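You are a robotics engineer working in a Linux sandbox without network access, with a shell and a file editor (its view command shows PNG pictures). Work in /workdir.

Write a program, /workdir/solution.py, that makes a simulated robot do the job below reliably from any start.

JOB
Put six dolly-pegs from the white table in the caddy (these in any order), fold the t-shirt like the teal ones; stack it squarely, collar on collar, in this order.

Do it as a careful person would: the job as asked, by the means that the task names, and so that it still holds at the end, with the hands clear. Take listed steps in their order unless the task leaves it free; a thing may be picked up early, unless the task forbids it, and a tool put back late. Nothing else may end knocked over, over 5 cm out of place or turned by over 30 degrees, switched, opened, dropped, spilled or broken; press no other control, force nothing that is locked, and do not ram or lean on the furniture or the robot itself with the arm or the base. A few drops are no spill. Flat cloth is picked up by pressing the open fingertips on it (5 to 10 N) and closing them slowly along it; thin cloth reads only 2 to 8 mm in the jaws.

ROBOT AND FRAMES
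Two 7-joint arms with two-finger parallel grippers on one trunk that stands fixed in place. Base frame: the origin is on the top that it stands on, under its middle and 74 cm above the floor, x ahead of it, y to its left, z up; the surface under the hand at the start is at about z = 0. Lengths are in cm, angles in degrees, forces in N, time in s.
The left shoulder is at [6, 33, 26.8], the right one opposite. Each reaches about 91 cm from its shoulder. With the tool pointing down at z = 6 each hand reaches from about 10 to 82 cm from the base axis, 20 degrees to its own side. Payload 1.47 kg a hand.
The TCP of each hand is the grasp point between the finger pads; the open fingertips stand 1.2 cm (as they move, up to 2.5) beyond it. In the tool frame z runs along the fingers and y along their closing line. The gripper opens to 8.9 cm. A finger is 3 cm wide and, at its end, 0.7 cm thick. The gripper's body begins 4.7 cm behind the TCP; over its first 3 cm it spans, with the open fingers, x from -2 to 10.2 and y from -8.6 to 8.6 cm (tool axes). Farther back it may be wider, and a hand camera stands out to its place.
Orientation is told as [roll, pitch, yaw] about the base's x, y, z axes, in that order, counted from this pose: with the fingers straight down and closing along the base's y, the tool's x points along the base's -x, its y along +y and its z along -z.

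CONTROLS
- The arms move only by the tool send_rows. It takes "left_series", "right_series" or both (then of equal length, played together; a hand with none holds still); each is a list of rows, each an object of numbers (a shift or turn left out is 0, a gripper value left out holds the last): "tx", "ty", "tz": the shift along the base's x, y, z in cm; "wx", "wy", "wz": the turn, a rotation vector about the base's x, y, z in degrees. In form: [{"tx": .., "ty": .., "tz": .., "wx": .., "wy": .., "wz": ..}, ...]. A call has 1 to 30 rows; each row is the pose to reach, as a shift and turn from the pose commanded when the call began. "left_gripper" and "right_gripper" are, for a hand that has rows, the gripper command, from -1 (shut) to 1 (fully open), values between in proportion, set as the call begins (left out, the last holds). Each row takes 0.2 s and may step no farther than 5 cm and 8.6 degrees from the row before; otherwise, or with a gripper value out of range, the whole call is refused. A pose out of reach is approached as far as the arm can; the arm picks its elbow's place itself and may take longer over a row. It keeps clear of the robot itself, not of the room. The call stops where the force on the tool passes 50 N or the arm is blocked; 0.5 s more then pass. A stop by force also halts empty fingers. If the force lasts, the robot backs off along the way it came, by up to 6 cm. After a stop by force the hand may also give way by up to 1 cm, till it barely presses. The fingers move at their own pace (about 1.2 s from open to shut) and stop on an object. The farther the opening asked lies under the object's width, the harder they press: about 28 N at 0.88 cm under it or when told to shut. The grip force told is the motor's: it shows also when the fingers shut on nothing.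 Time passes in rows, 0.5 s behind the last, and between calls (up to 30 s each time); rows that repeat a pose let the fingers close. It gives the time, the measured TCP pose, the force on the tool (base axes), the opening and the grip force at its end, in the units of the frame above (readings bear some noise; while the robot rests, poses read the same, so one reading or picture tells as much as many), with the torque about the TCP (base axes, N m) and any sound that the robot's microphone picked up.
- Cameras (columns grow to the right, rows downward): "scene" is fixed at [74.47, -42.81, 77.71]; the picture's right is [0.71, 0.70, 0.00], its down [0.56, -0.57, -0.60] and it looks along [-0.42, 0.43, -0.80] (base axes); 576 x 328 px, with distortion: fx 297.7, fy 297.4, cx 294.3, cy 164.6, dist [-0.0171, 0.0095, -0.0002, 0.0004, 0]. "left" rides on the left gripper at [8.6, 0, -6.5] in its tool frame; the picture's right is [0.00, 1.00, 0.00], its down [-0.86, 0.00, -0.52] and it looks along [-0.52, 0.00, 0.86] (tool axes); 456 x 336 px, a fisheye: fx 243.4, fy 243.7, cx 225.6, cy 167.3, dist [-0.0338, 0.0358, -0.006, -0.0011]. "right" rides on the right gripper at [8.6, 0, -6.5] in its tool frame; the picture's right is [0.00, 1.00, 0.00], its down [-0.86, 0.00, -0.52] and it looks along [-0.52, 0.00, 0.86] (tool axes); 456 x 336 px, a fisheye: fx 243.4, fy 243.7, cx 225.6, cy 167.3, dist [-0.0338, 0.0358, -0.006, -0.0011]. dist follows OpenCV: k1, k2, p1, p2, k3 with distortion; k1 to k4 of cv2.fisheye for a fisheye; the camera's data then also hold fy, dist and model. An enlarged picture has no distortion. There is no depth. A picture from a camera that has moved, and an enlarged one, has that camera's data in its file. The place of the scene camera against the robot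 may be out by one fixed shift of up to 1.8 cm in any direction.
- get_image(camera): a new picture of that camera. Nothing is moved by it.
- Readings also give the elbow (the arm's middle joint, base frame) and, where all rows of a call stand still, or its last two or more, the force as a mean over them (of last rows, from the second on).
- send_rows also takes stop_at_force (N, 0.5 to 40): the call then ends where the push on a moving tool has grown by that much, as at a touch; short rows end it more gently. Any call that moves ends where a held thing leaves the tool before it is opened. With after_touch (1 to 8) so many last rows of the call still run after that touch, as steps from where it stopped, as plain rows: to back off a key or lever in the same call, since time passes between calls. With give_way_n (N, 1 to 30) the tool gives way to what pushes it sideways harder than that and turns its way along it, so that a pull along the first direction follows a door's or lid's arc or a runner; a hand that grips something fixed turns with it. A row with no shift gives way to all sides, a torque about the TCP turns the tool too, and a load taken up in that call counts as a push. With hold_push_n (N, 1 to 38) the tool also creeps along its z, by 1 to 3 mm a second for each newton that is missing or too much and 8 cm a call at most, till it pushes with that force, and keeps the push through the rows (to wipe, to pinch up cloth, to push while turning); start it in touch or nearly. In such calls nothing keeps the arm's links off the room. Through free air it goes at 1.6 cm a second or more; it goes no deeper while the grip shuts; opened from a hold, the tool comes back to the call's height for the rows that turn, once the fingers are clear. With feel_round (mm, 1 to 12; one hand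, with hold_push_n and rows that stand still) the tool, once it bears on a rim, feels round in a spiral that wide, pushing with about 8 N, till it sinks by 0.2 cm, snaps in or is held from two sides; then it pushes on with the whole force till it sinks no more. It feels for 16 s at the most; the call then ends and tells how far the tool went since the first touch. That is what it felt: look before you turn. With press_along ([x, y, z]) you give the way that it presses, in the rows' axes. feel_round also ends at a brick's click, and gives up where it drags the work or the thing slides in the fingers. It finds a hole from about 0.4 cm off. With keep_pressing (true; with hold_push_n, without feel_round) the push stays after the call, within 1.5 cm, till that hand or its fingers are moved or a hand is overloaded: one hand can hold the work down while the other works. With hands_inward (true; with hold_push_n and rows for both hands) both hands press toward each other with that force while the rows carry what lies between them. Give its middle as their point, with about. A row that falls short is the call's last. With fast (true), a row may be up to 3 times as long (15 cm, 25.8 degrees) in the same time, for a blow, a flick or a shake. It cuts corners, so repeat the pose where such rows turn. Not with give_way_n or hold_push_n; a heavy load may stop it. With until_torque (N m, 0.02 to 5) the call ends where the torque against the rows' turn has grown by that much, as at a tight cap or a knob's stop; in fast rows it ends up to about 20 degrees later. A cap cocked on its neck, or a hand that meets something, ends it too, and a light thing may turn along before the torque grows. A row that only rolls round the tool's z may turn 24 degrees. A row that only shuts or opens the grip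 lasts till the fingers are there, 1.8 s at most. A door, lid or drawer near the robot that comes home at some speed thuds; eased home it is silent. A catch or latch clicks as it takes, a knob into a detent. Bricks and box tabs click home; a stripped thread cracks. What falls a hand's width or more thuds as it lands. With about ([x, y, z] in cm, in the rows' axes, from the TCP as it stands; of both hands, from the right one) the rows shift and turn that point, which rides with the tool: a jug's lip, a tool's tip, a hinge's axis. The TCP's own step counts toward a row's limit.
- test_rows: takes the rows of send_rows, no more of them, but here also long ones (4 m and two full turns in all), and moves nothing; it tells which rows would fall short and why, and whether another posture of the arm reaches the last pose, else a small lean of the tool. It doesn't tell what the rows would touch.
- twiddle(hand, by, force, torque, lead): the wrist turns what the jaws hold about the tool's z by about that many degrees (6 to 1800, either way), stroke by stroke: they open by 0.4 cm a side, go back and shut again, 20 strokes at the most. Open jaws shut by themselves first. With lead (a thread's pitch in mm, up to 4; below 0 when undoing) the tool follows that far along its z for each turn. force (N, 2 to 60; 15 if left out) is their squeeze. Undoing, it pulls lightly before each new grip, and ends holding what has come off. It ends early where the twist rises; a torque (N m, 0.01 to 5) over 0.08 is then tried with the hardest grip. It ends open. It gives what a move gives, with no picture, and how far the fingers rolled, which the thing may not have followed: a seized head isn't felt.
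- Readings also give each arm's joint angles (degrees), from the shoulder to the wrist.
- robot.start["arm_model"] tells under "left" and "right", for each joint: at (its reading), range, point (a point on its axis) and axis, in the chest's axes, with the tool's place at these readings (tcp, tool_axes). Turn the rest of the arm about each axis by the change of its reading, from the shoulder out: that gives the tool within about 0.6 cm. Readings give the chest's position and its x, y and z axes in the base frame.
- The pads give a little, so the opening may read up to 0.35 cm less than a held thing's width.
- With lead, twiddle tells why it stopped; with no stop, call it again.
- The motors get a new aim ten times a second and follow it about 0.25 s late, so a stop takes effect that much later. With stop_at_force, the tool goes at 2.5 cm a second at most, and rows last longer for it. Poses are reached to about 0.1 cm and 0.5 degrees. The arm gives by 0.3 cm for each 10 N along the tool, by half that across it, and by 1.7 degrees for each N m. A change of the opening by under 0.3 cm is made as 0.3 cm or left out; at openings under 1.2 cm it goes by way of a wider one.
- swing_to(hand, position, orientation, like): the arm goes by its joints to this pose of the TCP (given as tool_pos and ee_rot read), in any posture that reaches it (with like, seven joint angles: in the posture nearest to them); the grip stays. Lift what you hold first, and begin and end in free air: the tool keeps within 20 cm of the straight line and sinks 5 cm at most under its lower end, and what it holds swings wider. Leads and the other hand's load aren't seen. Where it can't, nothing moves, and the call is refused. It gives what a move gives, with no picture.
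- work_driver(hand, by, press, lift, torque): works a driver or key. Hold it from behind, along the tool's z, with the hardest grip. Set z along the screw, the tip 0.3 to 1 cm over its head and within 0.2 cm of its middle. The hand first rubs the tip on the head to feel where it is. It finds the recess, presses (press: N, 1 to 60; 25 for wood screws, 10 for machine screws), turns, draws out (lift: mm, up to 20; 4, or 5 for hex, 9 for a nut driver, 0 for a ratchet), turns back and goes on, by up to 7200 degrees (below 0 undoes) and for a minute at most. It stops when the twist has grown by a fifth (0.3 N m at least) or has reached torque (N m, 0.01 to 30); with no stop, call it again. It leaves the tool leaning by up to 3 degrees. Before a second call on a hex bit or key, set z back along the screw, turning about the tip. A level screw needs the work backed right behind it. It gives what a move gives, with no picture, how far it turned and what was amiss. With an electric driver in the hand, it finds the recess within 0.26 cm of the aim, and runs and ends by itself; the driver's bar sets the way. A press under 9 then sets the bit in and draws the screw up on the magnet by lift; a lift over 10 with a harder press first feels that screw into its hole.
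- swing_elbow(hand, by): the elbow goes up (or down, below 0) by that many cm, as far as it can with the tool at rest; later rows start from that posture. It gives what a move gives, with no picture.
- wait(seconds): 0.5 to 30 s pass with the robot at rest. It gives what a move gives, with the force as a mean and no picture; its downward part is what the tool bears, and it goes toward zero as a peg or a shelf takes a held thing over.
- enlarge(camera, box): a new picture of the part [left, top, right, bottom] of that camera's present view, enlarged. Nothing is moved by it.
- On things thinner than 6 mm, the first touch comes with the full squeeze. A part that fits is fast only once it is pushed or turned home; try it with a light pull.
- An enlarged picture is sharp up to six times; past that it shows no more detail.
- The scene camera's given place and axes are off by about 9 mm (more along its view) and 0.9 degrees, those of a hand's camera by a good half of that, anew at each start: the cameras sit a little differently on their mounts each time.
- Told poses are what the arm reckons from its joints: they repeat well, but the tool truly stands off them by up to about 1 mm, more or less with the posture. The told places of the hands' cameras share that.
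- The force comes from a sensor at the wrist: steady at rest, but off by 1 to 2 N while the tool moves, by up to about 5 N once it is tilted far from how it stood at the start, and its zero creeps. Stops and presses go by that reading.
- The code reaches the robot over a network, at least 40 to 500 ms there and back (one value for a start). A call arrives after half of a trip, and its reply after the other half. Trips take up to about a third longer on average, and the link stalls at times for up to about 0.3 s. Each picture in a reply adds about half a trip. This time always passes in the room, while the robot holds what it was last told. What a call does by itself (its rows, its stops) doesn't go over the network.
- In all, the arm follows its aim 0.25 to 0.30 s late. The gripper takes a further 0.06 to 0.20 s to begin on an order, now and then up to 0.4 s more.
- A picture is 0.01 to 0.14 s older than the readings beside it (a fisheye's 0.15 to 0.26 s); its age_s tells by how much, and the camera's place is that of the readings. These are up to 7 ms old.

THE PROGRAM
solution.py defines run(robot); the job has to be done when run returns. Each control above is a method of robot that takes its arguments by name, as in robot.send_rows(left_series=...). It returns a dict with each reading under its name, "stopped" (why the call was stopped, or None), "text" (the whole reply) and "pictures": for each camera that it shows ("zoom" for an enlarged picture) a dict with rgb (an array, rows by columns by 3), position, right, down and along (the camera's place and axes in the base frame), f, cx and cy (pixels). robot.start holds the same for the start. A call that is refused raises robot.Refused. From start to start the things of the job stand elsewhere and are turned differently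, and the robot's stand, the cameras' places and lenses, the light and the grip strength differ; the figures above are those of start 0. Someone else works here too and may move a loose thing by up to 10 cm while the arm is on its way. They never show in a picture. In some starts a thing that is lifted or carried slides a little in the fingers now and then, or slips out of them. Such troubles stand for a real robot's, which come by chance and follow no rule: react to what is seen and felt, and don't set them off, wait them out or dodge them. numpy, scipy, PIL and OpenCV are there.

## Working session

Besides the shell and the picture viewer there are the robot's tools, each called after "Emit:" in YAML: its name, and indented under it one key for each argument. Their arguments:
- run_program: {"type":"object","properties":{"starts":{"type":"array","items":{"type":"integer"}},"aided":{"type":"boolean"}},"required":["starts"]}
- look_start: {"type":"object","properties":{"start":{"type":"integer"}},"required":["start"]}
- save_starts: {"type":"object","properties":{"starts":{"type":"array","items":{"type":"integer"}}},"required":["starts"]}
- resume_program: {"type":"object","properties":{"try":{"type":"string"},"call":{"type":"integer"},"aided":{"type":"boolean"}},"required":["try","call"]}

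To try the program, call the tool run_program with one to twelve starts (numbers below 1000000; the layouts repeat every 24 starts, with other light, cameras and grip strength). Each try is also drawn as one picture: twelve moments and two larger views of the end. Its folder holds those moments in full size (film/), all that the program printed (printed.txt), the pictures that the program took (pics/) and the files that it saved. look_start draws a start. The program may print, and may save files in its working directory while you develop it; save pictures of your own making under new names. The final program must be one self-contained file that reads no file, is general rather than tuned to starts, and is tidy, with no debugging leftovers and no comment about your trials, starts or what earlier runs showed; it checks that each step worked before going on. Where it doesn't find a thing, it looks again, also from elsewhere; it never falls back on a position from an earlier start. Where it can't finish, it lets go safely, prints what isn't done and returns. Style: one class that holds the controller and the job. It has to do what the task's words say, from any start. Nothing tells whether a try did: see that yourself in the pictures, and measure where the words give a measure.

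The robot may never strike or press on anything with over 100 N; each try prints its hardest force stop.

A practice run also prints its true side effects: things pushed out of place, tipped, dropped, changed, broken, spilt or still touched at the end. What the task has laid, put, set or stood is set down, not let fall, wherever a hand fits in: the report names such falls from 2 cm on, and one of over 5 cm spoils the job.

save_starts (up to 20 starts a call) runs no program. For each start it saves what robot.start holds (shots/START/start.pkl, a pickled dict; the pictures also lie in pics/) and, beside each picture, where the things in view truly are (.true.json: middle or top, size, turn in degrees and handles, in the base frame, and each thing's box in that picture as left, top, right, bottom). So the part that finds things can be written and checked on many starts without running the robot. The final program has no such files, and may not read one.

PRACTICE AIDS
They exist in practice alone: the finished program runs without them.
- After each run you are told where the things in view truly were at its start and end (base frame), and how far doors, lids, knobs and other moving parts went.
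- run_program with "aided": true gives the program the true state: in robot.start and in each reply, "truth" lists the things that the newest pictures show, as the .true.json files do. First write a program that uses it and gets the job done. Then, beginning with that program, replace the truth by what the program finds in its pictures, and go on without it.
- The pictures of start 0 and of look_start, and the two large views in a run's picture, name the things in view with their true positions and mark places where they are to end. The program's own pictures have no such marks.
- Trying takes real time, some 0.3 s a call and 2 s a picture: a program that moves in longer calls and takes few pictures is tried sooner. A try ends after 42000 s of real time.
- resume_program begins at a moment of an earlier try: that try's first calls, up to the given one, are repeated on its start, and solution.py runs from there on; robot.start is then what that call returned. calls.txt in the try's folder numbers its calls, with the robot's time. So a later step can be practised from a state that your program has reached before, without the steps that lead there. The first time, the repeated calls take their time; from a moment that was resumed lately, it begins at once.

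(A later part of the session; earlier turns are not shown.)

```bash
cd /workdir; cat src/1_head.py src/2_arm.py
```

```text
"""Puts the dolly-pegs in the caddy, folds the t-shirt and stacks it on the teal pile.

Lengths are in cm and angles in degrees, in the base frame. A pose is
[x, y, z, yaw, pitch, roll] of the point between a hand's fingertips; at a positive
pitch the wrist leans away from the hand's camera. A place is [x, y, heading] on the
table; a garment's heading runs from its collar to its other end.

The shirt is folded with both hands in two moves. Lifted along one side and laid down
in a zigzag, it becomes a strip with both sides tucked under. Lifted across its middle
and laid onto the pile, the strip is halved. The right hand cannot reach the pile, so
the pile is slid nearer for this and slid back afterwards.
"""

from itertools import product
from types import SimpleNamespace

import cv2
import numpy as np
from scipy.optimize import least_squares
from scipy.spatial import ConvexHull, cKDTree
from scipy.spatial.transform import Rotation

LEFT, RIGHT = HANDS = ("left", "right")
OTHER = {LEFT: RIGHT, RIGHT: LEFT}
SIDE = {LEFT: 1, RIGHT: -1}

TOOL_DOWN = np.diag([-1.0, 1.0, -1.0])  # tool axes when the fingers point straight down
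TIP = 2.5  # fingertips beyond the TCP
FULL_OPENING = 8.9
CAMERA = np.array([8.6, 0.0, -9.0])  # from the fingertips, in tool axes
CLEAR_ROWS = 198  # picture rows that the fingers never cover
ELBOW_LIMIT = -8.0  # the elbows stay ahead of this x, off the wall behind the robot

# The hand as balls: x, y, z from the fingertips in tool axes, and radius.
HAND_BALLS = np.array([
    [0, 0, -3, 2.6], [0, 3, -9, 3.2], [0, -3, -9, 3.2], [0, 2.3, -14, 3.5],
    [0, -2.3, -14, 3.5], [-2.7, 0, -13, 2.8], [8.6, 0, -9.5, 2.8], [0, 0, -21, 4.5],
    [0, 0, -28, 4.5]])

PEG_COUNT = 6
PEG_LENGTH, PEG_WIDTH = 7.6, 1.6
CADDY_HEIGHT, CADDY_FLOOR = 5.0, 0.4
PILE_SIZE, PILE_HEIGHT = np.array([22.9, 18.9]), 4.2
PUSH_SCATTER = np.array([1.8, 0, 4])  # how far a pushed pile may stray from its planned place
NEAT = 2.5  # how far the folded shirt's size and edges may be from the pile's

PINCH_FORCE = 8
# A wrist this far from its arm's base is rolled by so much, outward when near and inward when far.
LEAN_RADII, LEANS = (20, 42, 50, 72), (38, 0, 0, -38)

# Folding the sides under.
STRIP_WIDTH = 16.3  # between the two folds, whose rounding adds to it
SHOULDER_IN, HEM_IN = 4.5, 2.0  # the holds, from the shirt's ends
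SIDE_OPENING, SIDE_FOLD = 3.5, 0.29  # the jaws before the pinch, and at least on two layers
SIDE_STRETCH = 0.5

# Halving the strip.
MIDDLE = 1.0  # the fold from the strip's centre, so that the collar half covers the hem
LEFT_IN, RIGHT_IN = 2.0, 3.6  # the holds, from the strip's edges
SLANT = 33  # of the right hand, for its reach and for room between the hands
MIDDLE_OPENING, MIDDLE_FOLD = 6.3, 0.55  # the jaws before the pinch, and at least on four layers
# The hanging ends tend to flare, most at the edge by which the shirt was first lifted. Against this
# the hands close in a little, the one at that edge tilts inward, and the fold is set slightly askew.
MIDDLE_SLACK, TUCK, SKEW = 0.45, 4, {-1: -2.5, 1: -1.2}
# The way of the hands along, across and above the pile's top.
LAY_ALONG, LAY_ACROSS, LAY_HEIGHT = np.array([[-12.5, 0.4, 22.2], [-11.5, 0.4, 19.2], [8.5, 0.0, 1.8]]).T


def unit(angle):
    """The unit vector of a heading, or one for each of many."""
    return np.stack([np.cos(np.radians(angle)), np.sin(np.radians(angle))], -1)


def bearing(vector):
    return np.degrees(np.arctan2(vector[..., 1], vector[..., 0]))


def wrap(angle, period=360):
    return (angle + period / 2) % period - period / 2


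def beside(place, along, across=0.0):
    """The point that lies so far along and to the left of a place's heading."""
    heading = place[..., 2]
    return (place[..., :2] + np.expand_dims(along, -1) * unit(heading)
            + np.expand_dims(across, -1) * unit(heading + 90))


def advanced(place, along):
    """The place that lies so far along a place's heading."""
    return np.concatenate([beside(place, along), place[..., 2:]], -1)


def relative(place, points):
    """Points as distances along and to the left of a place's heading."""
    offset, heading = points - place[..., :2], place[..., 2]
    return np.stack([(offset * unit(heading)).sum(-1), (offset * unit(heading + 90)).sum(-1)], -1)


def spread(place, size):
    """The corners, the middles of the sides and the centre of a rectangle."""
    along, across = np.array(list(product((-0.5, 0, 0.5), repeat=2))).T
    return beside(place[..., None, :], size[0] * along, size[1] * across)


def gap(place, size, points):
    """How far points lie outside a rectangle; negative inside it."""
    beyond = np.abs(relative(place, points)) - np.asarray(size) / 2
    return np.linalg.norm(np.maximum(beyond, 0), axis=-1) + np.minimum(beyond.max(-1), 0)


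def apart(place, size, other_place, other_size):
    """The distance between two rectangles; negative where they overlap."""
    return np.minimum(gap(place[..., None, :], size, spread(other_place, other_size)).min(-1),
                      gap(other_place[..., None, :], other_size, spread(place, size)).min(-1))


def pose(xy, z, yaw, pitch=0.0, roll=0.0):
    """One pose, or an array of them if the arguments are arrays."""
    xy = np.asarray(xy, float)
    return np.stack(np.broadcast_arrays(xy[..., 0], xy[..., 1], z, yaw, pitch, roll), -1)


def turn_of(poses):
    return Rotation.from_euler("ZXY", poses[..., [3, 5, 4]], degrees=True)


def tcp_of(poses):
    return poses[..., :3] + turn_of(poses).apply([0, 0, TIP])


def raised(poses, height):
    return poses + [0, 0, height, 0, 0, 0]


def withdrawn(poses, distance):
    """Poses drawn back along the fingers."""
    back = turn_of(poses.reshape(-1, 6)).apply([0, 0, distance]).reshape(*poses.shape[:-1], 3)
    return poses + np.concatenate([back, np.zeros_like(back)], -1)


class Laundry:
    """The controller and the job. A step that cannot be done raises RuntimeError."""

    def __init__(self, robot):
        self.robot = robot
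        self.now = robot.start
        self.arms = {}
        for hand in HANDS:
            arm = {key: np.array(value, float) for key, value in robot.start["arm_model"][hand].items()}
            for key in ("point", "tcp"):
                arm[key] += robot.start["chest position"]
            self.arms[hand] = SimpleNamespace(**arm)
        self.base = {hand: self.arms[hand].point[0, :2] for hand in HANDS}
        # The arms' columns and the trunk as balls.
        self.posts = np.array(
            [[*self.base[hand], z, 5.0] for hand in HANDS for z in range(2, 31, 4)]
            + [[0, 0, z, 2.5] for z in range(12, 70, 3)]
            + [[0, 0, 2, 4.5], [0, 0, 6, 4.5], [5, 0, 10.5, 3], [-5, 0, 10.5, 3.5]])
        self.mount = {hand: np.zeros(6) for hand in HANDS}
        self.parked, self.holding = set(), set()
        self.seen = {}
        self.table_marks = list(self.base.values())
        self.pegs = []
        self.pegs_in = 0
        self.layers = []
        self.side = -1  # the side of its heading by which the shirt is lifted
        self.pile_home = None

    # ---------------------------------------------------------------- kinematics

    def chain(self, hand, angles):
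        """Joint points, joint axes, TCP and tool axes for rows of joint angles."""
        arm = self.arms[hand]
        turn, shift = np.tile(np.eye(3), (len(angles), 1, 1)), np.zeros(3)
        points, axes = [], []
        for point, axis, change in zip(arm.point, arm.axis, (angles - arm.at).T):
            points.append(turn @ point + shift)
            axes.append(turn @ axis)
            turn = turn @ Rotation.from_rotvec(np.outer(np.radians(change), axis)).as_matrix()
            shift = points[-1] - turn @ point
        return np.stack(points, 1), np.stack(axes, 1), turn @ arm.tcp + shift, turn @ arm.tool_axes.T

    def postures(self, hand, poses):
        """Elbow-up joint angles for rows of poses, and by how much each misses its pose."""
        arm = self.arms[hand]
        goal, goal_axes = tcp_of(poses), turn_of(poses).as_matrix() @ TOOL_DOWN
        azimuth = bearing(withdrawn(poses, 25)[:, :2] - self.base[hand])
        sense = np.sign(arm.axis[0, 2])
        angles = np.tile([0.0, 0, 0, 110, 0, 70, 0], (len(poses), 1))
        angles[:, 0] = sense * azimuth
        angles[:, 6] = sense * wrap(180 + azimuth - poses[:, 3])
        for _ in range(14):
            points, axes, tcp, tool = self.chain(hand, angles)
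            twist = Rotation.from_matrix(goal_axes @ tool.transpose(0, 2, 1)).as_rotvec()
            error = np.hstack([goal - tcp, 20 * twist])
            slopes = np.concatenate([np.cross(axes, tcp[:, None] - points), 20 * axes], 2)
            slopes[:, 2] = 0
            step = np.linalg.solve(slopes @ slopes.transpose(0, 2, 1) + np.eye(7),
                                   slopes @ error[..., None])[..., 0]
            step /= np.maximum(1, np.abs(step).max(1, keepdims=True) / 0.4)
            angles = np.clip(angles + np.degrees(step), *arm.range.T)
        return angles, np.linalg.norm(error, axis=1)

    def body(self, hand, angles):
        """An arm as balls, from the upper arm to the fingers."""
        points, _, tcp, tool = self.chain(hand, angles)
        links = [points[:, 1] * 0.5 + points[:, 2] * 0.5, points[:, 2]]
        links += [points[:, 3] * (1 - part) + points[:, 4] * part for part in np.linspace(0, 1, 6)]
        balls = tcp[:, None] + (HAND_BALLS[:, :3] + [0, 0, TIP]) @ tool.transpose(0, 2, 1)
        radii = np.r_[7, 7, 7, 7, 6, 5, 5, 5, HAND_BALLS[:, 3]]
        return np.concatenate([np.stack(links, 1), balls], 1), radii

    def ease(self, ways):
        """The room in cm that ways leave to the arms' limits, the robot itself and the wall.

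        ways holds rows of poses, or an array of such rows, for one hand or for both alike.
        """
        rooms, bodies = [], []
        for hand, poses in ways.items():
            angles, miss = self.postures(hand, poses.reshape(-1, 6))
            balls, radii = self.body(hand, angles)
            low, high = self.arms[hand].range.T
            wrist = angles[:, 6].reshape(poses.shape[:-1])
            wound = np.abs(np.unwrap(wrist, period=360) - wrist).ravel() > 180
            to_posts = np.linalg.norm(balls[:, 5:, None] - self.posts[:, :3], axis=3)
            rooms += [np.where((miss > 0.2) | wound, -1, np.inf),
                      (np.minimum(angles - low, high - angles).min(1) - 3) / 3,
                      (angles[:, 3] - 38) / 4,
                      balls[:, 1, 0] - ELBOW_LIMIT,
                      (to_posts - radii[5:, None] - self.posts[:, 3]).min((1, 2))]
            bodies.append(balls)
        if len(bodies) == 2:
            between = np.linalg.norm(bodies[0][:, :, None] - bodies[1][:, None], axis=3)
            rooms.append((between - radii - radii[:, None]).min((1, 2)) + 1)
        else:  # the parked arm's shoulder and upper arm, whichever way they stand
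            aside = np.linalg.norm(balls[..., :2] - self.base[OTHER[hand]], axis=2) - 8
            rooms.append((np.hypot(aside.clip(0), (27 - balls[..., 2]).clip(0)) - radii - 5).min(1))
        return np.min(rooms, 0).reshape(poses.shape[:-1]).min(-1)

    # -------------------------------------------------------------------- motion

    def pose_of(self, hand):
        turn = Rotation.from_euler("xyz", self.now[hand + "_ee_rot"], degrees=True)
        yaw, roll, pitch = turn.as_euler("ZXY", degrees=True)
        return np.r_[self.now[hand + "_tool_pos"] - turn.apply([0, 0, TIP]), yaw, pitch, roll]

    def opening(self, hand):
        return self.now[hand + "_gripper_width"]

    def send(self, rows, opening=None, **options):
        for hand, series in rows.items():
            options[hand + "_series"] = series
            if opening is not None:
                options[hand + "_gripper"] = float(2 * opening / FULL_OPENING - 1)
            self.parked.discard(hand)
        self.now = self.robot.send_rows(**options)
        return not self.now["stopped"]

    def grip(self, hands, opening, rows=1, **options):
        self.send({hand: [{}] * rows for hand in hands}, opening, **options)

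    def move(self, ways, step=4.0, **options):
        """Moves hands in straight lines through their poses; False if the move was stopped."""
        paths = {}
        for hand, way in ways.items():
            paths[hand] = np.vstack([self.pose_of(hand), way])
            paths[hand][:, 3] = np.unwrap(paths[hand][:, 3], period=360)
        legs = np.diff(list(paths.values()), axis=1)
        counts = np.maximum(np.linalg.norm(legs[..., :3], axis=2) / step,
                            np.linalg.norm(legs[..., 3:], axis=2) / 6)
        marks = np.r_[0, np.cumsum(np.maximum(np.ceil(counts.max(0)), 1))]
        for first in range(0, int(marks[-1]), 30):
            ticks = np.arange(first, min(first + 30, marks[-1]) + 1)
            rows = {}
            for hand, path in paths.items():
                poses = np.column_stack([np.interp(ticks, marks, column) for column in path.T])
                tcp, turn = tcp_of(poses), turn_of(poses)
                shifts = np.hstack([tcp[1:] - tcp[0], (turn[1:] * turn[0].inv()).as_rotvec(degrees=True)])
                rows[hand] = [dict(zip(("tx", "ty", "tz", "wx", "wy", "wz"), map(float, shift)))
                              for shift in shifts]
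            if not self.send(rows, **options):
                return False
        return True

    def swing_straight(self, hand, goal):
        """One swing by the joints, unless it would take the elbow too far back; True if it arrived."""
        angles = self.postures(hand, goal[None])[0][0]
        elbow = self.chain(hand, np.linspace(self.now[hand + "_joint angles"], angles, 12))[0][:, 2, 0]
        if elbow.min() < min(elbow[0], ELBOW_LIMIT) - 2:
            return False
        try:
            self.now = self.robot.swing_to(
                hand=hand, position=tcp_of(goal).tolist(), like=angles.tolist(),
                orientation=turn_of(goal).as_euler("xyz", degrees=True).tolist())
        except self.robot.Refused:
            return False
        self.parked.discard(hand)
        return np.linalg.norm(self.pose_of(hand)[:3] - goal[:3]) < 1.5

    def open_pose(self, hand, azimuth):
        """A pose well above the table with the arm unfolded."""
        return pose(self.base[hand] + 38 * unit(azimuth), 28, 180 + azimuth)

    def swing(self, hand, goal):
        """Takes a hand through free air to a pose, if need be by way of open poses; True if it arrived."""
        here = self.pose_of(hand)
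        if here[2] < 9:
            self.move({hand: withdrawn(here, 11 - here[2])})
        for end in (here, goal):
            if self.swing_straight(hand, goal):
                return True
            azimuth = bearing(withdrawn(end, 25)[:2] - self.base[hand])
            self.swing_straight(hand, self.open_pose(hand, np.clip(azimuth, -58, 58)))
        return self.swing_straight(hand, goal)

    def park(self, hand):
        """Puts a hand up and out to its own side."""
        if hand not in self.parked and self.swing(hand, self.open_pose(hand, 40 * SIDE[hand])):
            self.parked.add(hand)

    def go_alone(self, hand, goal):
        self.park(OTHER[hand])
        return self.swing(hand, goal)
```

```bash
cd /workdir; cat src/3_eye.py
```

```text
    # -------------------------------------------------------------------- vision

    def picture(self, hand):
        picture = self.robot.get_image(camera=hand)["pictures"][hand]
        return self.classify(hand, picture)

    @staticmethod
    def classify(hand, picture):
        """Adds a mask for each kind of thing, at twice the size, by its colour against the table's."""
        rgb = cv2.GaussianBlur(cv2.resize(picture["rgb"].astype(np.float32), None, fx=2, fy=2), (0, 0), 1.4)
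        sample = rgb[::6, ::6].reshape(-1, 3)
        grey = sample[sample.min(1) > 0.72 * sample.max(1)]
        white = np.median(grey[grey.sum(1) >= 0.8 * np.percentile(grey.sum(1), 95)], 0)
        tone = np.log((rgb + 4) / (white + 4))
        red, blue, light = tone[..., 0] - tone[..., 1], tone[..., 2] - tone[..., 1], tone.mean(2)
        shirt = (red > 0.19) & (red - blue > 0.44)
        vivid = cv2.dilate((red - blue > 0.72).astype(np.uint8), np.ones((11, 11))) > 0
        masks = {
            "shirt": shirt,
            "print": (red > 0.25) & (blue > -0.1),
            "pile": (red < -0.28) & (blue < 0.2) & (blue > -0.15),
            "caddy": (red < -0.17) & (blue > 0.22) & (blue - red > 0.42),
            "peg": (red > 0.04) & (blue < -0.05) & (red - blue > 0.15) & (light > -1.1) & ~vivid,
            "table": (np.abs(red) < 0.08) & (np.abs(blue) < 0.12) & (light > -0.55)}
        return dict(picture, hand=hand, **{kind: mask.astype(np.uint8) for kind, mask in masks.items()})

    def on_plane(self, picture, pixels, z, mount=None):
        """Where the rays through mask pixels meet the level z."""
        mount = self.mount[picture["hand"]] if mount is None else mount
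        axes = np.array([picture["right"], picture["down"], picture["along"]], float).T
        eye = picture["position"] + axes @ mount[:3]
        axes = axes @ Rotation.from_rotvec(mount[3:], degrees=True).as_matrix()
        flat = (pixels / 2 - 0.25 - [picture["cx"], picture["cy"]]) / [picture["f"], picture["fy"]]
        radius = np.linalg.norm(flat, axis=1) + 1e-9
        slopes = np.linspace(0, 1.3, 200)
        slope = np.interp(radius, slopes * np.polyval([*picture["dist"][::-1], 1], slopes ** 2), slopes)
        rays = np.column_stack([flat * (np.sin(slope) / radius)[:, None], np.cos(slope)]) @ axes.T
        return eye[:2] + rays[:, :2] * (z - eye[2]) / np.minimum(rays[:, 2:], -0.05)

    def blobs(self, picture, kind, z, least, most):
        """Patches of one kind whose area at the level z lies between least and most."""
        mask = cv2.morphologyEx(picture[kind], cv2.MORPH_CLOSE, np.ones((5, 5)))
        for contour in cv2.findContours(mask, cv2.RETR_EXTERNAL, cv2.CHAIN_APPROX_NONE)[0]:
            if len(contour) < 30:
                continue
            pixels = contour[:, 0]
            outline = self.on_plane(picture, pixels, z)
            moments = cv2.moments(outline.astype(np.float32))
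            if least < moments["m00"] < most:
                whole = (pixels.min() > 2 and pixels[:, 0].max() < mask.shape[1] - 3
                         and pixels[:, 1].max() < 2 * CLEAR_ROWS)
                yield SimpleNamespace(
                    pixels=pixels, outline=outline, area=moments["m00"], whole=whole,
                    centre=np.array([moments["m10"], moments["m01"]]) / moments["m00"])

    def fit_box(self, picture, blob, bottom, top):
        """Gives a blob the place and size (length, width) of the upright box that it shows."""
        layers = [self.on_plane(picture, blob.pixels, z) for z in (top, bottom)]
        _, (first, second), angle = cv2.minAreaRect(layers[0].astype(np.float32))
        frame = np.array([0, 0, wrap(angle + 90 * (second > first), 180)])
        layers = relative(frame, np.array(layers))
        low, high = layers.min(1).max(0), layers.max(1).min(0)
        blob.place = np.r_[beside(frame, *(low + high) / 2), frame[2]]
        blob.size = high - low
        return blob

    def spot_peg(self, picture):
        """Peg-sized wooden things with bare table, or the shirt, around them."""
        for blob in self.blobs(picture, "peg", PEG_WIDTH / 2, 4, 24):
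            self.fit_box(picture, blob, 0.4, 1.3)
            patch = cv2.fillConvexPoly(np.zeros_like(picture["peg"]), cv2.convexHull(blob.pixels), 1)
            reach = int(0.3 * np.sqrt(patch.sum())) + 3
            inner = cv2.dilate(patch, np.ones((3, 3)), iterations=reach)
            ring = cv2.dilate(inner, np.ones((3, 3)), iterations=reach) > inner
            blob.on_cloth = picture["shirt"][ring].mean() > 0.3
            if (abs(blob.size[0] - PEG_LENGTH) < 1.6 and blob.size[1] < 2.8
                    and (picture["table"] | picture["shirt"])[ring].mean() > 0.5):
                yield blob

    def spot_caddy(self, picture):
        """The caddy, and the area that its contents cover."""
        for blob in self.blobs(picture, "caddy", CADDY_HEIGHT, 90, 400):
            inside = cv2.fillPoly(np.zeros_like(picture["caddy"]), [blob.pixels], 1) > 0
            blob.contents = blob.area * (1 - picture["caddy"][inside].mean())
            yield self.fit_box(picture, blob, 0.5, CADDY_HEIGHT)

    def spot_pile(self, picture):
        """The pile; its collar end is the one with a notch."""
        for blob in self.blobs(picture, "pile", PILE_HEIGHT, 250, 700):
            self.fit_box(picture, blob, 1.0, PILE_HEIGHT - 0.5)
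            along, across = relative(blob.place, blob.outline).T
            middle = along[np.abs(across) < 2]
            if (along.max() - middle.max()) - (middle.min() - along.min()) > 0.6:
                blob.place[2] += 180
            yield blob

    def spot_shirt(self, picture):
        """The spread shirt: its heading is its line of symmetry, away from the sleeves."""
        for blob in self.blobs(picture, "shirt", 0.3, 1000, 3000):
            outline = cKDTree(blob.outline)

            def mismatch(heading):
                frame = np.r_[blob.centre, heading]
                along, across = relative(frame, blob.outline[::4]).T
                return outline.query(beside(frame, along, -across))[0].mean()

            heading = min(np.arange(-90, 90, 4), key=mismatch)
            frame = np.r_[blob.centre, min(heading + np.arange(-3, 3, 0.2), key=mismatch)]
            along, across = relative(frame, blob.outline).T
            if along[np.abs(across) > 0.9 * across.max()].mean() > 0:
                frame[2] += 180
                along, across = -along, -across
            blob.place = np.r_[beside(frame, (along.min() + along.max()) / 2), frame[2]]
            blob.size = np.array([np.ptp(along), np.ptp(across)])
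            blob.skew = mismatch(frame[2])
            yield blob

    def spot_strip(self, picture):
        """The shirt with its sides folded under, centred on its waist."""
        for blob in self.blobs(picture, "shirt", 0.8, 450, 1400):
            self.fit_box(picture, blob, 0.6, 1.0)
            along, across = relative(blob.place, blob.outline).T
            edges = [np.median(across[(np.abs(along) < 4) & (across * side > 0)]) for side in (-1, 1)]
            blob.place[:2], blob.waist = beside(blob.place, 0.0, np.mean(edges)), np.ptp(edges)
            yield blob

    def spot_stack(self, picture):
        """The folded shirt on top of the pile."""
        for blob in self.blobs(picture, "shirt", PILE_HEIGHT + 1.5, 200, 900):
            yield self.fit_box(picture, blob, PILE_HEIGHT + 0.5, PILE_HEIGHT + 1.5)

    def spot_print(self, picture):
        return self.blobs(picture, "print", 0.4, 15, 45)

    def viewpoints(self, hand, target, height, turn=180, aside=0.0):
        """Reachable poses that show a point of the table, the most nearly overhead first.

        turn is the hand's yaw from the arm's own direction; aside is how far, in camera
        heights, the camera stands to one side of the point.
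        """
        azimuth = bearing(target - self.base[hand])
        yaw = azimuth + turn
        out, lower, tilt = np.array(list(product(np.arange(-28, 29, 4), (1, 0.85, 0.7), (0, -8)))).T
        eye = target + np.outer(out, unit(azimuth)) + aside * height * unit(yaw + 90)
        ahead = (target - eye) @ unit(yaw)
        pitch = 17 + tilt - np.degrees(np.arctan2(ahead, height * lower))
        poses = pose(eye, height * lower, yaw, pitch)
        poses[:, :3] -= turn_of(poses).apply(TOOL_DOWN @ CAMERA)
        usable = ((self.ease({hand: poses[:, None]}) > 0.5) & (poses[:, 2] > 9) & (np.abs(out) < 0.9 * height)
                  & ((poses[:, :2] - self.base[hand]) @ unit(azimuth) > 10))
        order = np.argsort(np.abs(out) + 40 * (1 - lower) - tilt / 2)
        return poses[order[usable[order]]]

    def look(self, hand, target, height, **options):
        """A picture of a point of the table, or None if the hand cannot get one."""
        if self.opening(hand) < FULL_OPENING - 1 and hand not in self.holding:
            self.grip([hand], FULL_OPENING)
        for viewpoint in self.viewpoints(hand, target, height, **options)[:3]:
            if self.go_alone(hand, viewpoint):
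                return self.picture(hand)
        return None

    @staticmethod
    def nearest(blobs, point, within):
        near = [blob for blob in blobs if np.linalg.norm(blob.centre - point) < within]
        return min(near, key=lambda blob: np.linalg.norm(blob.centre - point), default=None)

    def measure(self, kind, near, height, hand=LEFT, yaw=None):
        """Looks from above at a thing until it is seen whole.

        near is a point, or a place whose heading tells which way round the thing lies.
        """
        target = near[:2]
        for eye, turn, scale in ((hand, 0, 1), (hand, 0, 1.1), (hand, -40, 1.2), (OTHER[hand], 0, 1.1),
                                 (hand, 40, 1.2), (OTHER[hand], -40, 1.2)):
            turn += 180 if yaw is None else yaw - bearing(target - self.base[eye])
            picture = self.look(eye, target, height * scale, turn=turn)
            blob = picture and self.nearest(getattr(self, "spot_" + kind)(picture), target, 22)
            if blob and blob.whole:
                if len(near) == 3:
                    quarters = round((near[2] - blob.place[2]) / 90)
                    blob.place[2] += 90 * quarters
                    blob.size = np.roll(blob.size, quarters)
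                self.seen[kind] = blob
                return blob
            if blob:
                target = blob.centre
        raise RuntimeError(f"the {kind} could not be seen")

    def in_place(self, hand, kind, top):
        """Whether a thing, as a hand sees it now, still lies within the outline last measured."""
        picture, hull = self.picture(hand), ConvexHull(self.seen[kind].outline).equations
        mask = picture["shirt" if kind in ("strip", "stack") else kind]
        contours = cv2.findContours(mask, cv2.RETR_EXTERNAL, cv2.CHAIN_APPROX_NONE)[0]
        if not contours:
            return False
        pixels = max(contours, key=cv2.contourArea)[:, 0]
        outside = np.min([(self.on_plane(picture, pixels, z) @ hull[:, :2].T + hull[:, 2]).max(1)
                          for z in np.linspace(0, top, 6)], 0)
        return np.mean(outside > 1.0) < 0.03

    def calibrate(self, hand):
        """Finds how a hand's camera sits on its mount from several views of the shirt's print."""
        target, sights = self.seen["print"].centre, []
        for turn, height, aside in ((100, 21, 0), (110, 42, 0.4), (180, 42, -0.4),
                                    (180, 21, 0.4), (260, 21, -0.2), (250, 42, 0.2)):
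            picture = self.look(hand, target, height, turn=turn, aside=aside)
            blob = picture and self.nearest(self.spot_print(picture), target, 5)
            if blob and blob.whole:
                sights.append((picture, blob))
        if len(sights) >= 3:
            self.mount[hand] = self.fit_mount(sights)

    def fit_mount(self, sights):
        def residuals(mount):
            centres = []
            for picture, blob in sights:
                outline = self.on_plane(picture, blob.pixels, 0.4, mount)
                after = np.roll(outline, 1, 0)
                weights = outline[:, 0] * after[:, 1] - outline[:, 1] * after[:, 0]
                centres.append(weights @ (outline + after) / (3 * weights.sum()))
            return np.r_[(centres - np.mean(centres, 0)).ravel() / 0.08, mount / 0.35]

        return least_squares(residuals, np.zeros(6), loss="soft_l1", f_scale=2).x

    def sweep(self, hand):
        """Pictures of all the table within a hand's reach, the middle of the table first."""
        for inward, radius in ((40, 54), (0, 54), (55, 24), (-5, 24), (-40, 48), (-65, 26), (105, 26)):
            picture = self.look(hand, self.base[hand] + radius * unit(-SIDE[hand] * inward), 46)
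            if picture:
                self.take_stock(picture)
                yield picture

    def take_stock(self, picture):
        """Notes the things within reach that a picture shows."""
        for kind in ("print", "pile", "caddy", "peg"):
            for blob in getattr(self, "spot_" + kind)(picture):
                if np.linalg.norm(blob.centre - self.base[picture["hand"]]) > 88:
                    continue
                if kind != "peg":
                    self.seen.setdefault(kind, blob)
                elif blob.whole and not self.nearest(self.pegs, blob.centre, 2.5):
                    self.pegs.append(blob)

    def search(self, kind, hand):
        """Sweeps the table until a thing has been seen."""
        for eye in (hand, OTHER[hand]):
            if kind in self.seen or any(kind in self.seen for _ in self.sweep(eye)):
                return self.seen[kind]
        raise RuntimeError(f"no {kind} was found")
```

```bash
cd /workdir; cat src/4_pegs.py src/6_main.py
```

```text
    # ---------------------------------------------------------------------- pegs

    @staticmethod
    def approach(poses):
        """The way down to poses: along the fingers, then straight down past the caddy's rim."""
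        return np.stack([withdrawn(raised(poses, 5.5), 6), raised(poses, 5.5), poses], -2)

    def room_by_caddy(self, poses):
        """The room between the caddy and a hand at rows of poses."""
        caddy, axes = self.seen["caddy"], turn_of(poses).as_matrix() @ TOOL_DOWN
        balls = poses[:, None, :3] + HAND_BALLS[:, :3] @ axes.transpose(0, 2, 1)
        outside = np.maximum(gap(caddy.place, caddy.size, balls[..., :2]), 0)
        above = np.maximum(balls[..., 2] - CADDY_HEIGHT, 0)
        return (np.hypot(outside, above) - HAND_BALLS[:, 3]).min(1) + 0.5

    def peg_holds(self, hand, place, floor, in_caddy=False):
        """Poses that hold a peg lying at a place, by pitch and then by roll and way round, with their costs."""
        pitch, roll, flip = np.meshgrid((0, -8, 10, 20, 28), (0, 10, -10, 20, -20), (0, 180), indexing="ij")
        height = 0.25 + 1.5 * np.abs(np.sin(np.radians(pitch))) + 2.0 * np.abs(np.sin(np.radians(roll)))
        poses = pose(place[:2], floor + height, place[2] + flip, pitch, roll).reshape(-1, 6)
        room = self.ease({hand: self.approach(poses)})
        if in_caddy:
            room[np.abs(poses[:, 5]) > 15] = -9
        else:
            room = np.minimum(room, self.room_by_caddy(poses))
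        cost = (2 * height ** 2).ravel() + np.maximum(2.5 - room, 0) + 100 * (room < 0)
        return poses.reshape(5, -1, 6), cost.reshape(5, -1)

    def slot(self, number, heading):
        """The place and the floor of a peg's slot in the caddy: two layers of three."""
        frame = self.seen["caddy"].place + [0, 0, heading]
        spacing = 2.7 if number < 3 and heading == 0 else 3.05
        return (np.r_[beside(frame, 0.0, spacing * (0, 1, -1)[number % 3]), frame[2]],
                CADDY_FLOOR + PEG_WIDTH * (number >= 3))

    def next_slot(self, skip=0):
        """The layers cross each other as squarely as the right arm's reach allows."""
        number = min(self.pegs_in, PEG_COUNT - 1)
        if len(self.layers) <= number // 3:
            headings = self.layers[0] + np.array([90, 60, -60, 35, -35, 0]) if self.layers else (90, 0)
            costs = [max(self.peg_holds(RIGHT, *self.slot(number + n, heading), True)[1].min()
                         for n in range(3))
                     + 0.6 * rank for rank, heading in enumerate(headings)]
            self.layers.append(headings[np.argmin(costs)])
        return self.slot(number - number % 3 + (number + skip) % 3, self.layers[number // 3])

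    def spare_place(self):
        """A free place that both hands reach, for passing a peg from one to the other."""
        spots = np.array(list(product(np.arange(28, 56, 3.0), np.arange(-30, 1, 3.0))))
        room = np.min([gap(thing.place, thing.size, spots)
                       for thing in [self.seen["caddy"], self.seen["shirt"], *self.pegs]], 0)
        room -= np.maximum(np.linalg.norm(spots - self.base[LEFT], axis=1) - 66, 0)
        return np.r_[spots[room.argmax()], 0]

    def plan_peg(self, peg):
        """The hand, its pose at the peg, its pose where the peg goes, and whether that is the caddy."""
        plans = []
        for hand in HANDS:
            picks, pick_costs = self.peg_holds(hand, peg.place, 0.6 * peg.on_cloth)
            for in_caddy, goal in ((True, self.next_slot()), (False, (self.spare_place(), 0))):
                puts, put_costs = self.peg_holds(hand, *goal, in_caddy)
                costs = pick_costs.min(1) + put_costs.min(1) + 0.5 * (hand == LEFT) + 30 * (not in_caddy)
                row = costs.argmin()
                plans.append((costs[row], hand, picks[row, pick_costs[row].argmin()],
                              puts[row, put_costs[row].argmin()], in_caddy))
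        cost, *plan = min(plans, key=lambda plan: plan[0])
        if cost > 100:
            raise RuntimeError("a peg is out of reach")
        return plan

    def holds_peg(self, hand):
        if not 0.9 < self.opening(hand) < 2.4:
            self.holding.discard(hand)
        return hand in self.holding

    def take_peg(self, peg):
        """Picks a peg up, looking again from close above it; its plan, or None if that failed."""
        for _ in range(4):
            hand, pick, put, in_caddy = self.plan_peg(peg)
            self.grip([hand], FULL_OPENING)
            close = (self.go_alone(hand, self.approach(pick)[0])
                     and self.nearest(self.spot_peg(self.picture(hand)), peg.centre, 1.5))
            if close and abs(wrap(close.place[2] - pick[3], 180)) < 12:
                break
            peg = self.measure("peg", peg.centre, 30, hand)
        else:
            return None
        self.table_marks.append(close.centre)
        self.pegs = [other for other in self.pegs if np.linalg.norm(other.centre - close.centre) > 2]
        pick[:2], pick[3] = close.place[:2], pick[3] + wrap(close.place[2] - pick[3], 180)
        way = self.approach(pick)
        if (self.move({hand: [way[1], raised(pick, 2.5)]}, step=2, opening=3.4)
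                and self.move({hand: pick}, step=0.4, stop_at_force=5)):
            self.grip([hand], 0)
            self.holding.add(hand)
            if not self.holds_peg(hand):
                self.grip([hand], 3.4)
        self.move({hand: way[1::-1]}, step=2.5)
        return (hand, put, in_caddy) if self.holds_peg(hand) else None

    def set_peg_down(self, hand, put, in_caddy):
        """Carries the held peg over, lowers it until it touches and lets go; True if it got there."""
        taken = 0
        for _ in range(6):
            way = self.approach(put)
            arrived = self.go_alone(hand, way[0])
            if not self.holds_peg(hand):
                return False
            if arrived and (not in_caddy or self.in_place(hand, "caddy", CADDY_HEIGHT)):
                if self.move({hand: [way[1], raised(put, 2.2)]}, step=1, stop_at_force=6):
                    depth = self.next_slot()[1] - CADDY_FLOOR if in_caddy else 0
                    self.move({hand: raised(put, -depth - 0.1)}, step=0.25, stop_at_force=3.5)
                settled = self.pose_of(hand)[2] < put[2] + (1.0 if taken < 2 else 2.0)
                if self.holds_peg(hand) and settled:
                    self.move({hand: raised(self.pose_of(hand), 0.25)})
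                    self.holding.discard(hand)
                    self.grip([hand], 2.3)
                    self.move({hand: way[1::-1]}, step=2)
                    return True
                self.move({hand: way[1::-1]}, step=2.5)
                taken += 1
            self.measure("caddy", self.seen["caddy"].place, 34, hand)
            goal = self.next_slot(taken) if in_caddy else (self.spare_place(), 0)
            puts, costs = self.peg_holds(hand, *goal, in_caddy)
            row = np.abs(puts[:, 0, 4] - put[4]).argmin()
            put = puts[row, costs[row].argmin()]
        raise RuntimeError("a peg could not be set down")

    def put_pegs_away(self):
        """Stows pegs until a sweep of the table shows none."""
        self.measure("caddy", self.search("caddy", RIGHT).centre, 34, RIGHT)
        for _ in range(4 * PEG_COUNT):
            for hand in (RIGHT,) if self.pegs_in == PEG_COUNT else (RIGHT, LEFT):
                if self.pegs or any(self.pegs for _ in self.sweep(hand)):
                    break
            else:
                break
            try:
                held = self.take_peg(self.pegs.pop(0))
            except RuntimeError:
                continue
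            if held:
                before = self.seen["caddy"]
                arrived = self.set_peg_down(*held)
                after = self.measure("caddy", before.place, 34, held[0])
                self.pegs_in += bool(arrived and held[2] or after.contents > before.contents + 5)
        if self.pegs or self.pegs_in < PEG_COUNT:
            raise RuntimeError(f"only {self.pegs_in} of {PEG_COUNT} are known to be in the caddy")


    # ----------------------------------------------------------------------- job

    def survey(self):
        """Finds the shirt and calibrates both hands' cameras on its print."""
        self.park(RIGHT)
        self.search("print", LEFT)
        self.calibrate(LEFT)
        self.measure("shirt", self.seen["print"].centre + [3, 0], 60, yaw=180)
        self.calibrate(RIGHT)
        self.pegs.clear()

    def set_down_whatever_is_held(self):
        """Lowers what the hands still hold until they touch, and lets go."""
        if self.holding:
            ways = {hand: self.pose_of(hand) * [1, 1, 0, 1, 0, 0] + [0, 0, 1, 0, 0, 0] for hand in self.holding}
            self.move(ways, step=1, stop_at_force=5)
            self.grip(ways, 3.0)
            self.holding.clear()
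            self.move({hand: raised(self.pose_of(hand), 12) for hand in ways})

    def attempt(self, outcome, *steps):
        """Runs steps; if one fails, lets go safely and tells what is not done."""
        try:
            for step in steps:
                step()
            return True
        except (RuntimeError, self.robot.Refused) as trouble:
            print(f"Not done: {outcome} ({trouble}).")
            self.set_down_whatever_is_held()
            return False

    def work(self):
        if self.attempt("stowing the pegs, folding and stacking the shirt", self.survey):
            self.attempt("stowing the pegs", self.put_pegs_away)
            self.attempt("folding and stacking the shirt", self.fold_sides, self.fetch_pile, self.fold_onto_pile)
            self.attempt("putting the pile back", self.return_pile)
        for hand in HANDS:
            self.park(hand)


def run(robot):
    Laundry(robot).work()
```

```bash
cd /workdir; cat src/5_cloth.py
```

```text
    # ---------------------------------------------------------------------- pile

    def pushes(self, pile, lengths, lean):
        """Ways to slide the pile along an arc with two fingertips against one of its sides.

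        Gives, for each, the pile's places on the way, the left hand's poses and a cost.
        """
        face, slip, bend, length = np.array(list(product(
            range(0, 360, 90), range(-32, 33, 4), np.linspace(-1.2, 1.2, 7), lengths))).T[..., None]
        gone = length * np.linspace(0, 1, 5)
        turned = bend * gone
        chords = (gone * np.sinc(turned / 360))[..., None] * unit(pile[2] + face + slip + turned / 2)
        places = pile + np.dstack([chords, turned])
        facing = places + np.dstack([0 * chords, face + 0 * turned])
        depth, reach = (np.where(face % 180, *PILE_SIZE[::order]) / 2 for order in (-1, 1))
        # The fingers stand either side of the line along which the push has to act.
        aside = np.clip(-depth * np.tan(np.radians(slip)) - 1.1 * bend, 5.5 - reach, reach - 5.5)
        poses = withdrawn(pose(beside(facing, -depth - 1.4, aside), 1.05, facing[..., 2] + 180, lean), -1.3)
        behind = poses[:, [0, -1]] + np.pad(2.5 * unit(poses[:, [0, -1], 3]), ((0, 0), (0, 0), (0, 4)))
        poses = np.concatenate([behind[:, :1], poses, behind[:, 1:]], 1)
        return places, poses, ((slip / 22) ** 2 + 0.02 * np.abs(turned[:, -1:]))[:, 0]

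    def push_room(self, poses):
        way = np.concatenate([raised(poses[:, :1], 11), poses[:, [0, 3, -2]]], 1)
        return np.minimum(self.ease({LEFT: way}), self.room_by_caddy(poses[:, 0]))

    def push(self, poses, kind):
        """Makes one push; False if the pile was not where it had been seen."""
        if not (self.go_alone(LEFT, raised(poses[0], 11)) and self.in_place(LEFT, kind, PILE_HEIGHT + 3)):
            return False
        down = self.move({LEFT: poses[0]}, step=0.5, stop_at_force=5)
        if down:
            self.move({LEFT: poses[1]}, step=0.6)
            self.move({LEFT: poses[2:]}, step=1.4)
        self.move({LEFT: raised(self.pose_of(LEFT), 12)})
        return down

    def berths(self, pile):
        """Pushes after which both hands can lay the shirt on the pile: its places, the poses, the costs."""
        places, poses, costs = self.pushes(pile, np.arange(0, 43, 3.0), 0)
        length = np.linalg.norm(places[:, -1, :2] - pile[:2], axis=1)
        keep = ((np.linalg.norm(places[:, -1, :2] - self.base[RIGHT], axis=1) < 90)
                & (np.linalg.norm(places[:, -1, :2] - self.base[LEFT], axis=1) > 22)
                & (self.on_table(spread(places[:, -1], PILE_SIZE)).min(1) > -2)
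                & ((length > 0) | (costs == 0)))
        places, poses, costs, length = places[keep], poses[keep], costs[keep], length[keep]
        room = np.minimum(self.ease(self.laying(places[:, -1:])),
                          np.where(length > 0, self.push_room(poses), np.inf))
        costs += 0.1 * length + (length > 0) + np.maximum(3 - room, 0)
        for scatter in (PUSH_SCATTER, -PUSH_SCATTER):
            costs += np.clip(-3 * self.ease(self.laying(places[:, -1:] + scatter)), 0, 3)
        order = np.argsort(costs)
        order = order[room[order] > 0]
        return places[order], poses[order], costs[order]

    def plan_berth(self, strips, strip_costs):
        """The best pair of a place for the strip and a push of the pile that keeps clear of it."""
        size, plan, least = [self.seen["shirt"].size[0], STRIP_WIDTH], None, 100
        for places, poses, cost in zip(*self.berths(self.seen["pile"].place)):
            if cost + strip_costs.min() > least:
                break
            room = apart(strips[:, None], size, places, PILE_SIZE).min(1)
            costs = cost + strip_costs + 0.7 * np.maximum(5 - room, 0) + 100 * (room < 1.5)
            best = np.argsort(costs)[:20]
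            if costs[best[0]] < least:
                room = self.ease(self.carrying(strips[best], places[-1]))
                costs = costs[best] + 2 * np.maximum(1 - room, 0) + 100 * (room < -0.9)
                if costs.min() < least:
                    plan, least = (strips[best[costs.argmin()]], places[-1], poses), costs.min()
        if plan is None:
            raise RuntimeError("there is no room to fold the shirt onto the pile")
        return plan

    def fetch_pile(self):
        """Slides the pile to where both hands can lay the shirt on it."""
        pile = self.measure("pile", self.seen["pile"].place, 42)
        for _ in range(4):
            if self.ease(self.laying(pile.place)) > 0:
                return
            _, berth, poses = self.plan_berth(self.seen["strip"].place[None], np.zeros(1))
            pushed = self.push(poses, "pile")
            if pushed and self.pile_home is None:
                self.pile_home = pile.place
            pile = self.measure("pile", berth if pushed else pile.place, 42)
        raise RuntimeError("the pile could not be brought within reach of both hands")

    def return_pile(self):
        """Slides the pile, with whatever lies on it, back to where it was."""
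        kind = "stack" if "stack" in self.seen else "pile"
        for _ in range(5):
            if self.pile_home is None:
                return
            pile = self.seen[kind].place

            def miss(places):
                off = places - self.pile_home
                return np.hypot(np.linalg.norm(off[..., :2], axis=-1), wrap(off[..., 2]) / 6)

            if miss(pile) < 2.5:
                return
            places, poses, costs = self.pushes(pile, np.arange(1, 45, 1.0), 25)
            best = np.argsort(miss(places[:, -1]) + 0.3 * costs)[:400]
            best = best[self.push_room(poses[best]) > 0]
            if not len(best):
                break
            self.measure(kind, places[best[0], -1] if self.push(poses[best[0]], kind) else pile, 44)
        raise RuntimeError("the pile is not quite back in its place")

    # --------------------------------------------------------------------- shirt

    def on_table(self, points):
        """How far points lie within the area that is known to be table, because things lay there."""
        hull = ConvexHull(self.table_marks).equations
        return -(points @ hull[:, :2].T + hull[:, 2]).max(-1)

    def side_holds(self, place, over, z, stretch=0.0):
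        """Both hands on one line along the shirt, the left at the hem and the right at the shoulder.

        over runs from 0 at the strip's near edge, where the shirt is pinched, to 1 at its far edge.
        """
        half = (self.seen["shirt"].size[0] + stretch) / 2
        across = self.side * STRIP_WIDTH * (0.5 - over)
        return {hand: pose(beside(place, along, across), z, place[..., 2] + 180)
                for hand, along in ((LEFT, half - HEM_IN), (RIGHT, SHOULDER_IN - half))}

    def middle_holds(self, place, z, slack, along=0.0, across=0.0):
        """Both hands on one line across the strip, one at either edge."""
        width = max(self.seen["strip"].waist, STRIP_WIDTH - 0.6) if "strip" in self.seen else STRIP_WIDTH
        half, yaw = (width - slack) / 2, place[..., 2] - 90
        tuck = {hand: TUCK * (slack > 0) * (SIDE[hand] == self.side) for hand in HANDS}
        corner = 1.2 * np.sin(np.radians(SLANT))
        return {LEFT: pose(beside(place, along, across + half - LEFT_IN), z, yaw, -tuck[LEFT]),
                RIGHT: pose(beside(place, along, across - half + RIGHT_IN), z + corner, yaw, SLANT + tuck[RIGHT])}

    def crease(self, strip):
        """The place of the fold that halves the strip."""
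        return advanced(strip, MIDDLE) + [0, 0, SKEW[self.side]]

    def leaning(self, holds, floor=0.0):
        """Fills in both hands' ways and rolls each wrist toward the middle of its arm's reach.

        The hands roll about the line between them, which leaves the cloth smooth, and only
        well above the floor.
        """
        ways = {}
        for hand, corners in holds.items():
            count = corners.shape[-2]
            ticks = np.linspace(0, count - 1, 3 * count - 2)
            way = np.maximum(1 - np.abs(ticks[:, None] - np.arange(count)), 0) @ corners
            offset = way[..., :2] - self.base[hand]
            lean = np.interp(np.linalg.norm(offset, axis=-1), LEAN_RADII, LEANS)
            lean *= np.clip((way[..., 2] - floor - 1.5) / 10, 0, 1)
            way[..., 5] += lean * np.sin(np.radians(way[..., 3] - bearing(offset)))
            ways[hand] = way
        return ways

    def reaching_shirt(self):
        """The way down to one side of the spread shirt."""
        return self.leaning(self.side_holds(self.seen["shirt"].place, 0, np.array([13.7, 0.7])))

    def lifting(self, strip):
        """The way that lifts the shirt by its side until it hangs over the strip's place."""
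        shirt = self.seen["shirt"]
        places = shirt.place + (strip - shirt.place) * np.array([[0.05], [0.35], [1]])
        heights = np.array([10, 24, (shirt.size[1] + STRIP_WIDTH) / 2 + 0.8])
        return self.leaning(self.side_holds(places, np.array([0.1, 0.12, 0.12]), heights, SIDE_STRETCH))

    def zigzag(self, strip):
        """The way that lays the far sleeve down, turns back over it and ends on the near sleeve."""
        heights = np.array([(self.seen["shirt"].size[1] + STRIP_WIDTH) / 2 - 0.9, STRIP_WIDTH - 0.2, 1])
        return self.leaning(self.side_holds(strip, np.array([0.14, 1.04, 0.03]), heights, SIDE_STRETCH))

    def reaching_strip(self, strip):
        """The way down to the strip's middle, from poses that leave the hands well apart."""
        return self.leaning(self.middle_holds(self.crease(strip), np.array([14, 6, 1.2]), np.array([-12, 0, 0])))

    def picking(self, strip):
        """The way that lifts the strip by its middle."""
        heights = np.array([1.2, PILE_HEIGHT + LAY_HEIGHT[0]])
        return self.leaning(self.middle_holds(self.crease(strip), heights, np.array([0, MIDDLE_SLACK])))

    def carrying(self, strip, pile):
        """The way that takes the hanging strip over the pile's collar end."""
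        places = np.linspace(self.crease(strip), advanced(pile, LAY_ALONG[0]), 3, axis=-2)
        return self.leaning(self.middle_holds(places, PILE_HEIGHT + LAY_HEIGHT[0], MIDDLE_SLACK))

    def laying(self, pile):
        """The way that sets the hanging strip's ends on the pile's collar end and lays it over the pile."""
        holds = self.middle_holds(pile, PILE_HEIGHT + LAY_HEIGHT, MIDDLE_SLACK, LAY_ALONG, LAY_ACROSS)
        return self.leaning(holds, PILE_HEIGHT)

    def plan_strip(self):
        """Chooses the side to lift the shirt by, and where to lay the strip so that both folds can be made."""
        for self.side in (-1, 1):
            if self.ease(self.reaching_shirt()) > 0:
                break
        shirt, caddy = self.seen["shirt"], self.seen["caddy"]
        size = [shirt.size[0], STRIP_WIDTH]
        strips = shirt.place + list(product(range(-12, 19, 2), range(-27, 22, 3), range(-20, 71, 10)))
        room = np.min([self.on_table(spread(strips, size)).min(1) + 4,
                       apart(strips, size, caddy.place, caddy.size) - 2,
                       (gap(strips[:, None], size, self.posts[:, :2]) - self.posts[:, 3]).min(1) - 3], 0)
        strips, room = strips[room > 0], room[room > 0]
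        for way in (self.zigzag, self.picking, self.lifting, self.reaching_strip):
            room = np.minimum(room, self.ease(way(strips[:, None])))
            strips, room = strips[room > 0], room[room > 0]
            if not len(strips):
                raise RuntimeError("there is no room to fold the shirt")
        change = strips - shirt.place
        costs = 0.08 * np.linalg.norm(change[:, :2], axis=1) + 0.02 * np.abs(change[:, 2])
        return self.plan_berth(strips, costs + np.maximum(3 - room, 0))[0]

    def hover(self, ways, opening):
        """Brings both hands to the start of their ways, one after the other from their own sides."""
        for hand in HANDS:
            self.park(hand)
        self.grip(HANDS, opening)
        if not all(self.swing(hand, ways[hand][0]) for hand in HANDS):
            raise RuntimeError("the hands could not be brought to the shirt")

    def pinch(self, ways, opening, least):
        """Presses the open fingertips on the cloth and shuts them along it; True if both got a fold.

        A fold thinner than least lacks the lower layers, and is spread out and pinched again.
        """
        self.move(ways, step=2.5)
        rest = {hand: self.now[hand + "_ft_force"][2] for hand in HANDS}
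        hands = HANDS
        for again in range(3):
            press = dict(hold_push_n=PINCH_FORCE + again, press_along=[0, 0, -1])
            for _ in range(4):
                self.grip(hands, opening + 0.7 * again, rows=3, **press)
                if all(self.now[hand + "_ft_force"][2] - rest[hand] > 0.6 * PINCH_FORCE for hand in hands):
                    break
            self.grip(hands, 0, rows=2, **press)
            self.holding.update(hands)
            self.move({hand: [raised(self.pose_of(hand), 0.8)] * 3 for hand in hands})
            hands = [hand for hand in HANDS if self.opening(hand) < least]
            if not hands:
                break
        if self.holds_cloth(0.6 * least):
            return True
        self.let_go(opening)
        return False

    def holds_cloth(self, least):
        return all(self.opening(hand) > least for hand in HANDS)

    def carry(self, ways, step=3.0):
        """Takes the cloth along both hands' ways and makes sure that it is still held."""
        if not self.move(ways, step=step):
            raise RuntimeError("an arm was stopped while it carried the shirt")
        if not self.holds_cloth(0.12):
            raise RuntimeError("the shirt slipped out of the fingers")

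    def let_go(self, opening=3.0, away=(0, 0)):
        """Opens both hands a little and lifts them clear of the cloth."""
        self.grip(HANDS, opening)
        self.holding.clear()
        here = {hand: self.pose_of(hand) for hand in HANDS}
        self.move({hand: here[hand] + [[*away, 5, 0, 0, 0], [*away, 14, 0, 0, 0]] for hand in HANDS})

    def fold_sides(self):
        """Turns the spread shirt into a strip with both sides tucked under."""
        pile = self.measure("pile", self.search("pile", LEFT).centre, 42)
        self.table_marks += [*spread(pile.place, pile.size), *self.seen["shirt"].outline[::5],
                             *spread(self.seen["caddy"].place, self.seen["caddy"].size)]
        for _ in range(4):
            shirt = self.measure("shirt", self.seen["shirt"].centre, 60, yaw=self.seen["shirt"].place[2] + 180)
            strip = self.plan_strip()
            ways = self.reaching_shirt()
            self.hover(ways, SIDE_OPENING)
            if all(self.in_place(hand, "shirt", 1) for hand in HANDS) and self.pinch(ways, SIDE_OPENING, SIDE_FOLD):
                break
        else:
            raise RuntimeError("the shirt could not be picked up")
        self.carry(self.lifting(strip))
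        self.grip(HANDS, 0, rows=2)
        self.carry(self.zigzag(strip), step=1.5)
        self.let_go(away=self.side * unit(strip[2] + 90))
        size = self.measure("strip", strip, 50, yaw=strip[2] + 90).size
        if np.abs(size - [shirt.size[0], PILE_SIZE[1]]).max() > 2 * NEAT:
            raise RuntimeError("the shirt's sides did not fold under")

    def fold_onto_pile(self):
        """Lifts the strip across its middle and lays it, halved, onto the pile."""
        for _ in range(4):
            strip = self.seen["strip"].place
            ways = self.reaching_strip(strip)
            self.hover(ways, MIDDLE_OPENING)
            if self.in_place(LEFT, "strip", 2) and self.pinch(ways, MIDDLE_OPENING, MIDDLE_FOLD):
                break
            self.measure("strip", strip, 50, yaw=strip[2] + 90)
        else:
            raise RuntimeError("the strip could not be picked up")
        pile = self.seen["pile"].place
        self.carry(self.picking(strip))
        self.carry(self.carrying(strip, pile))
        self.grip(HANDS, 0)
        self.carry(self.laying(pile))
        self.let_go(away=unit(pile[2]))
        stack = self.measure("stack", pile, 44)
        corners = relative(pile, spread(stack.place, stack.size))
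        edges = np.array([-corners.min(0), corners.max(0)]) - PILE_SIZE / 2
        if max(np.abs(edges).max(), np.abs(stack.size - PILE_SIZE).max()) > NEAT:
            raise RuntimeError("the shirt does not lie squarely on the pile")
```

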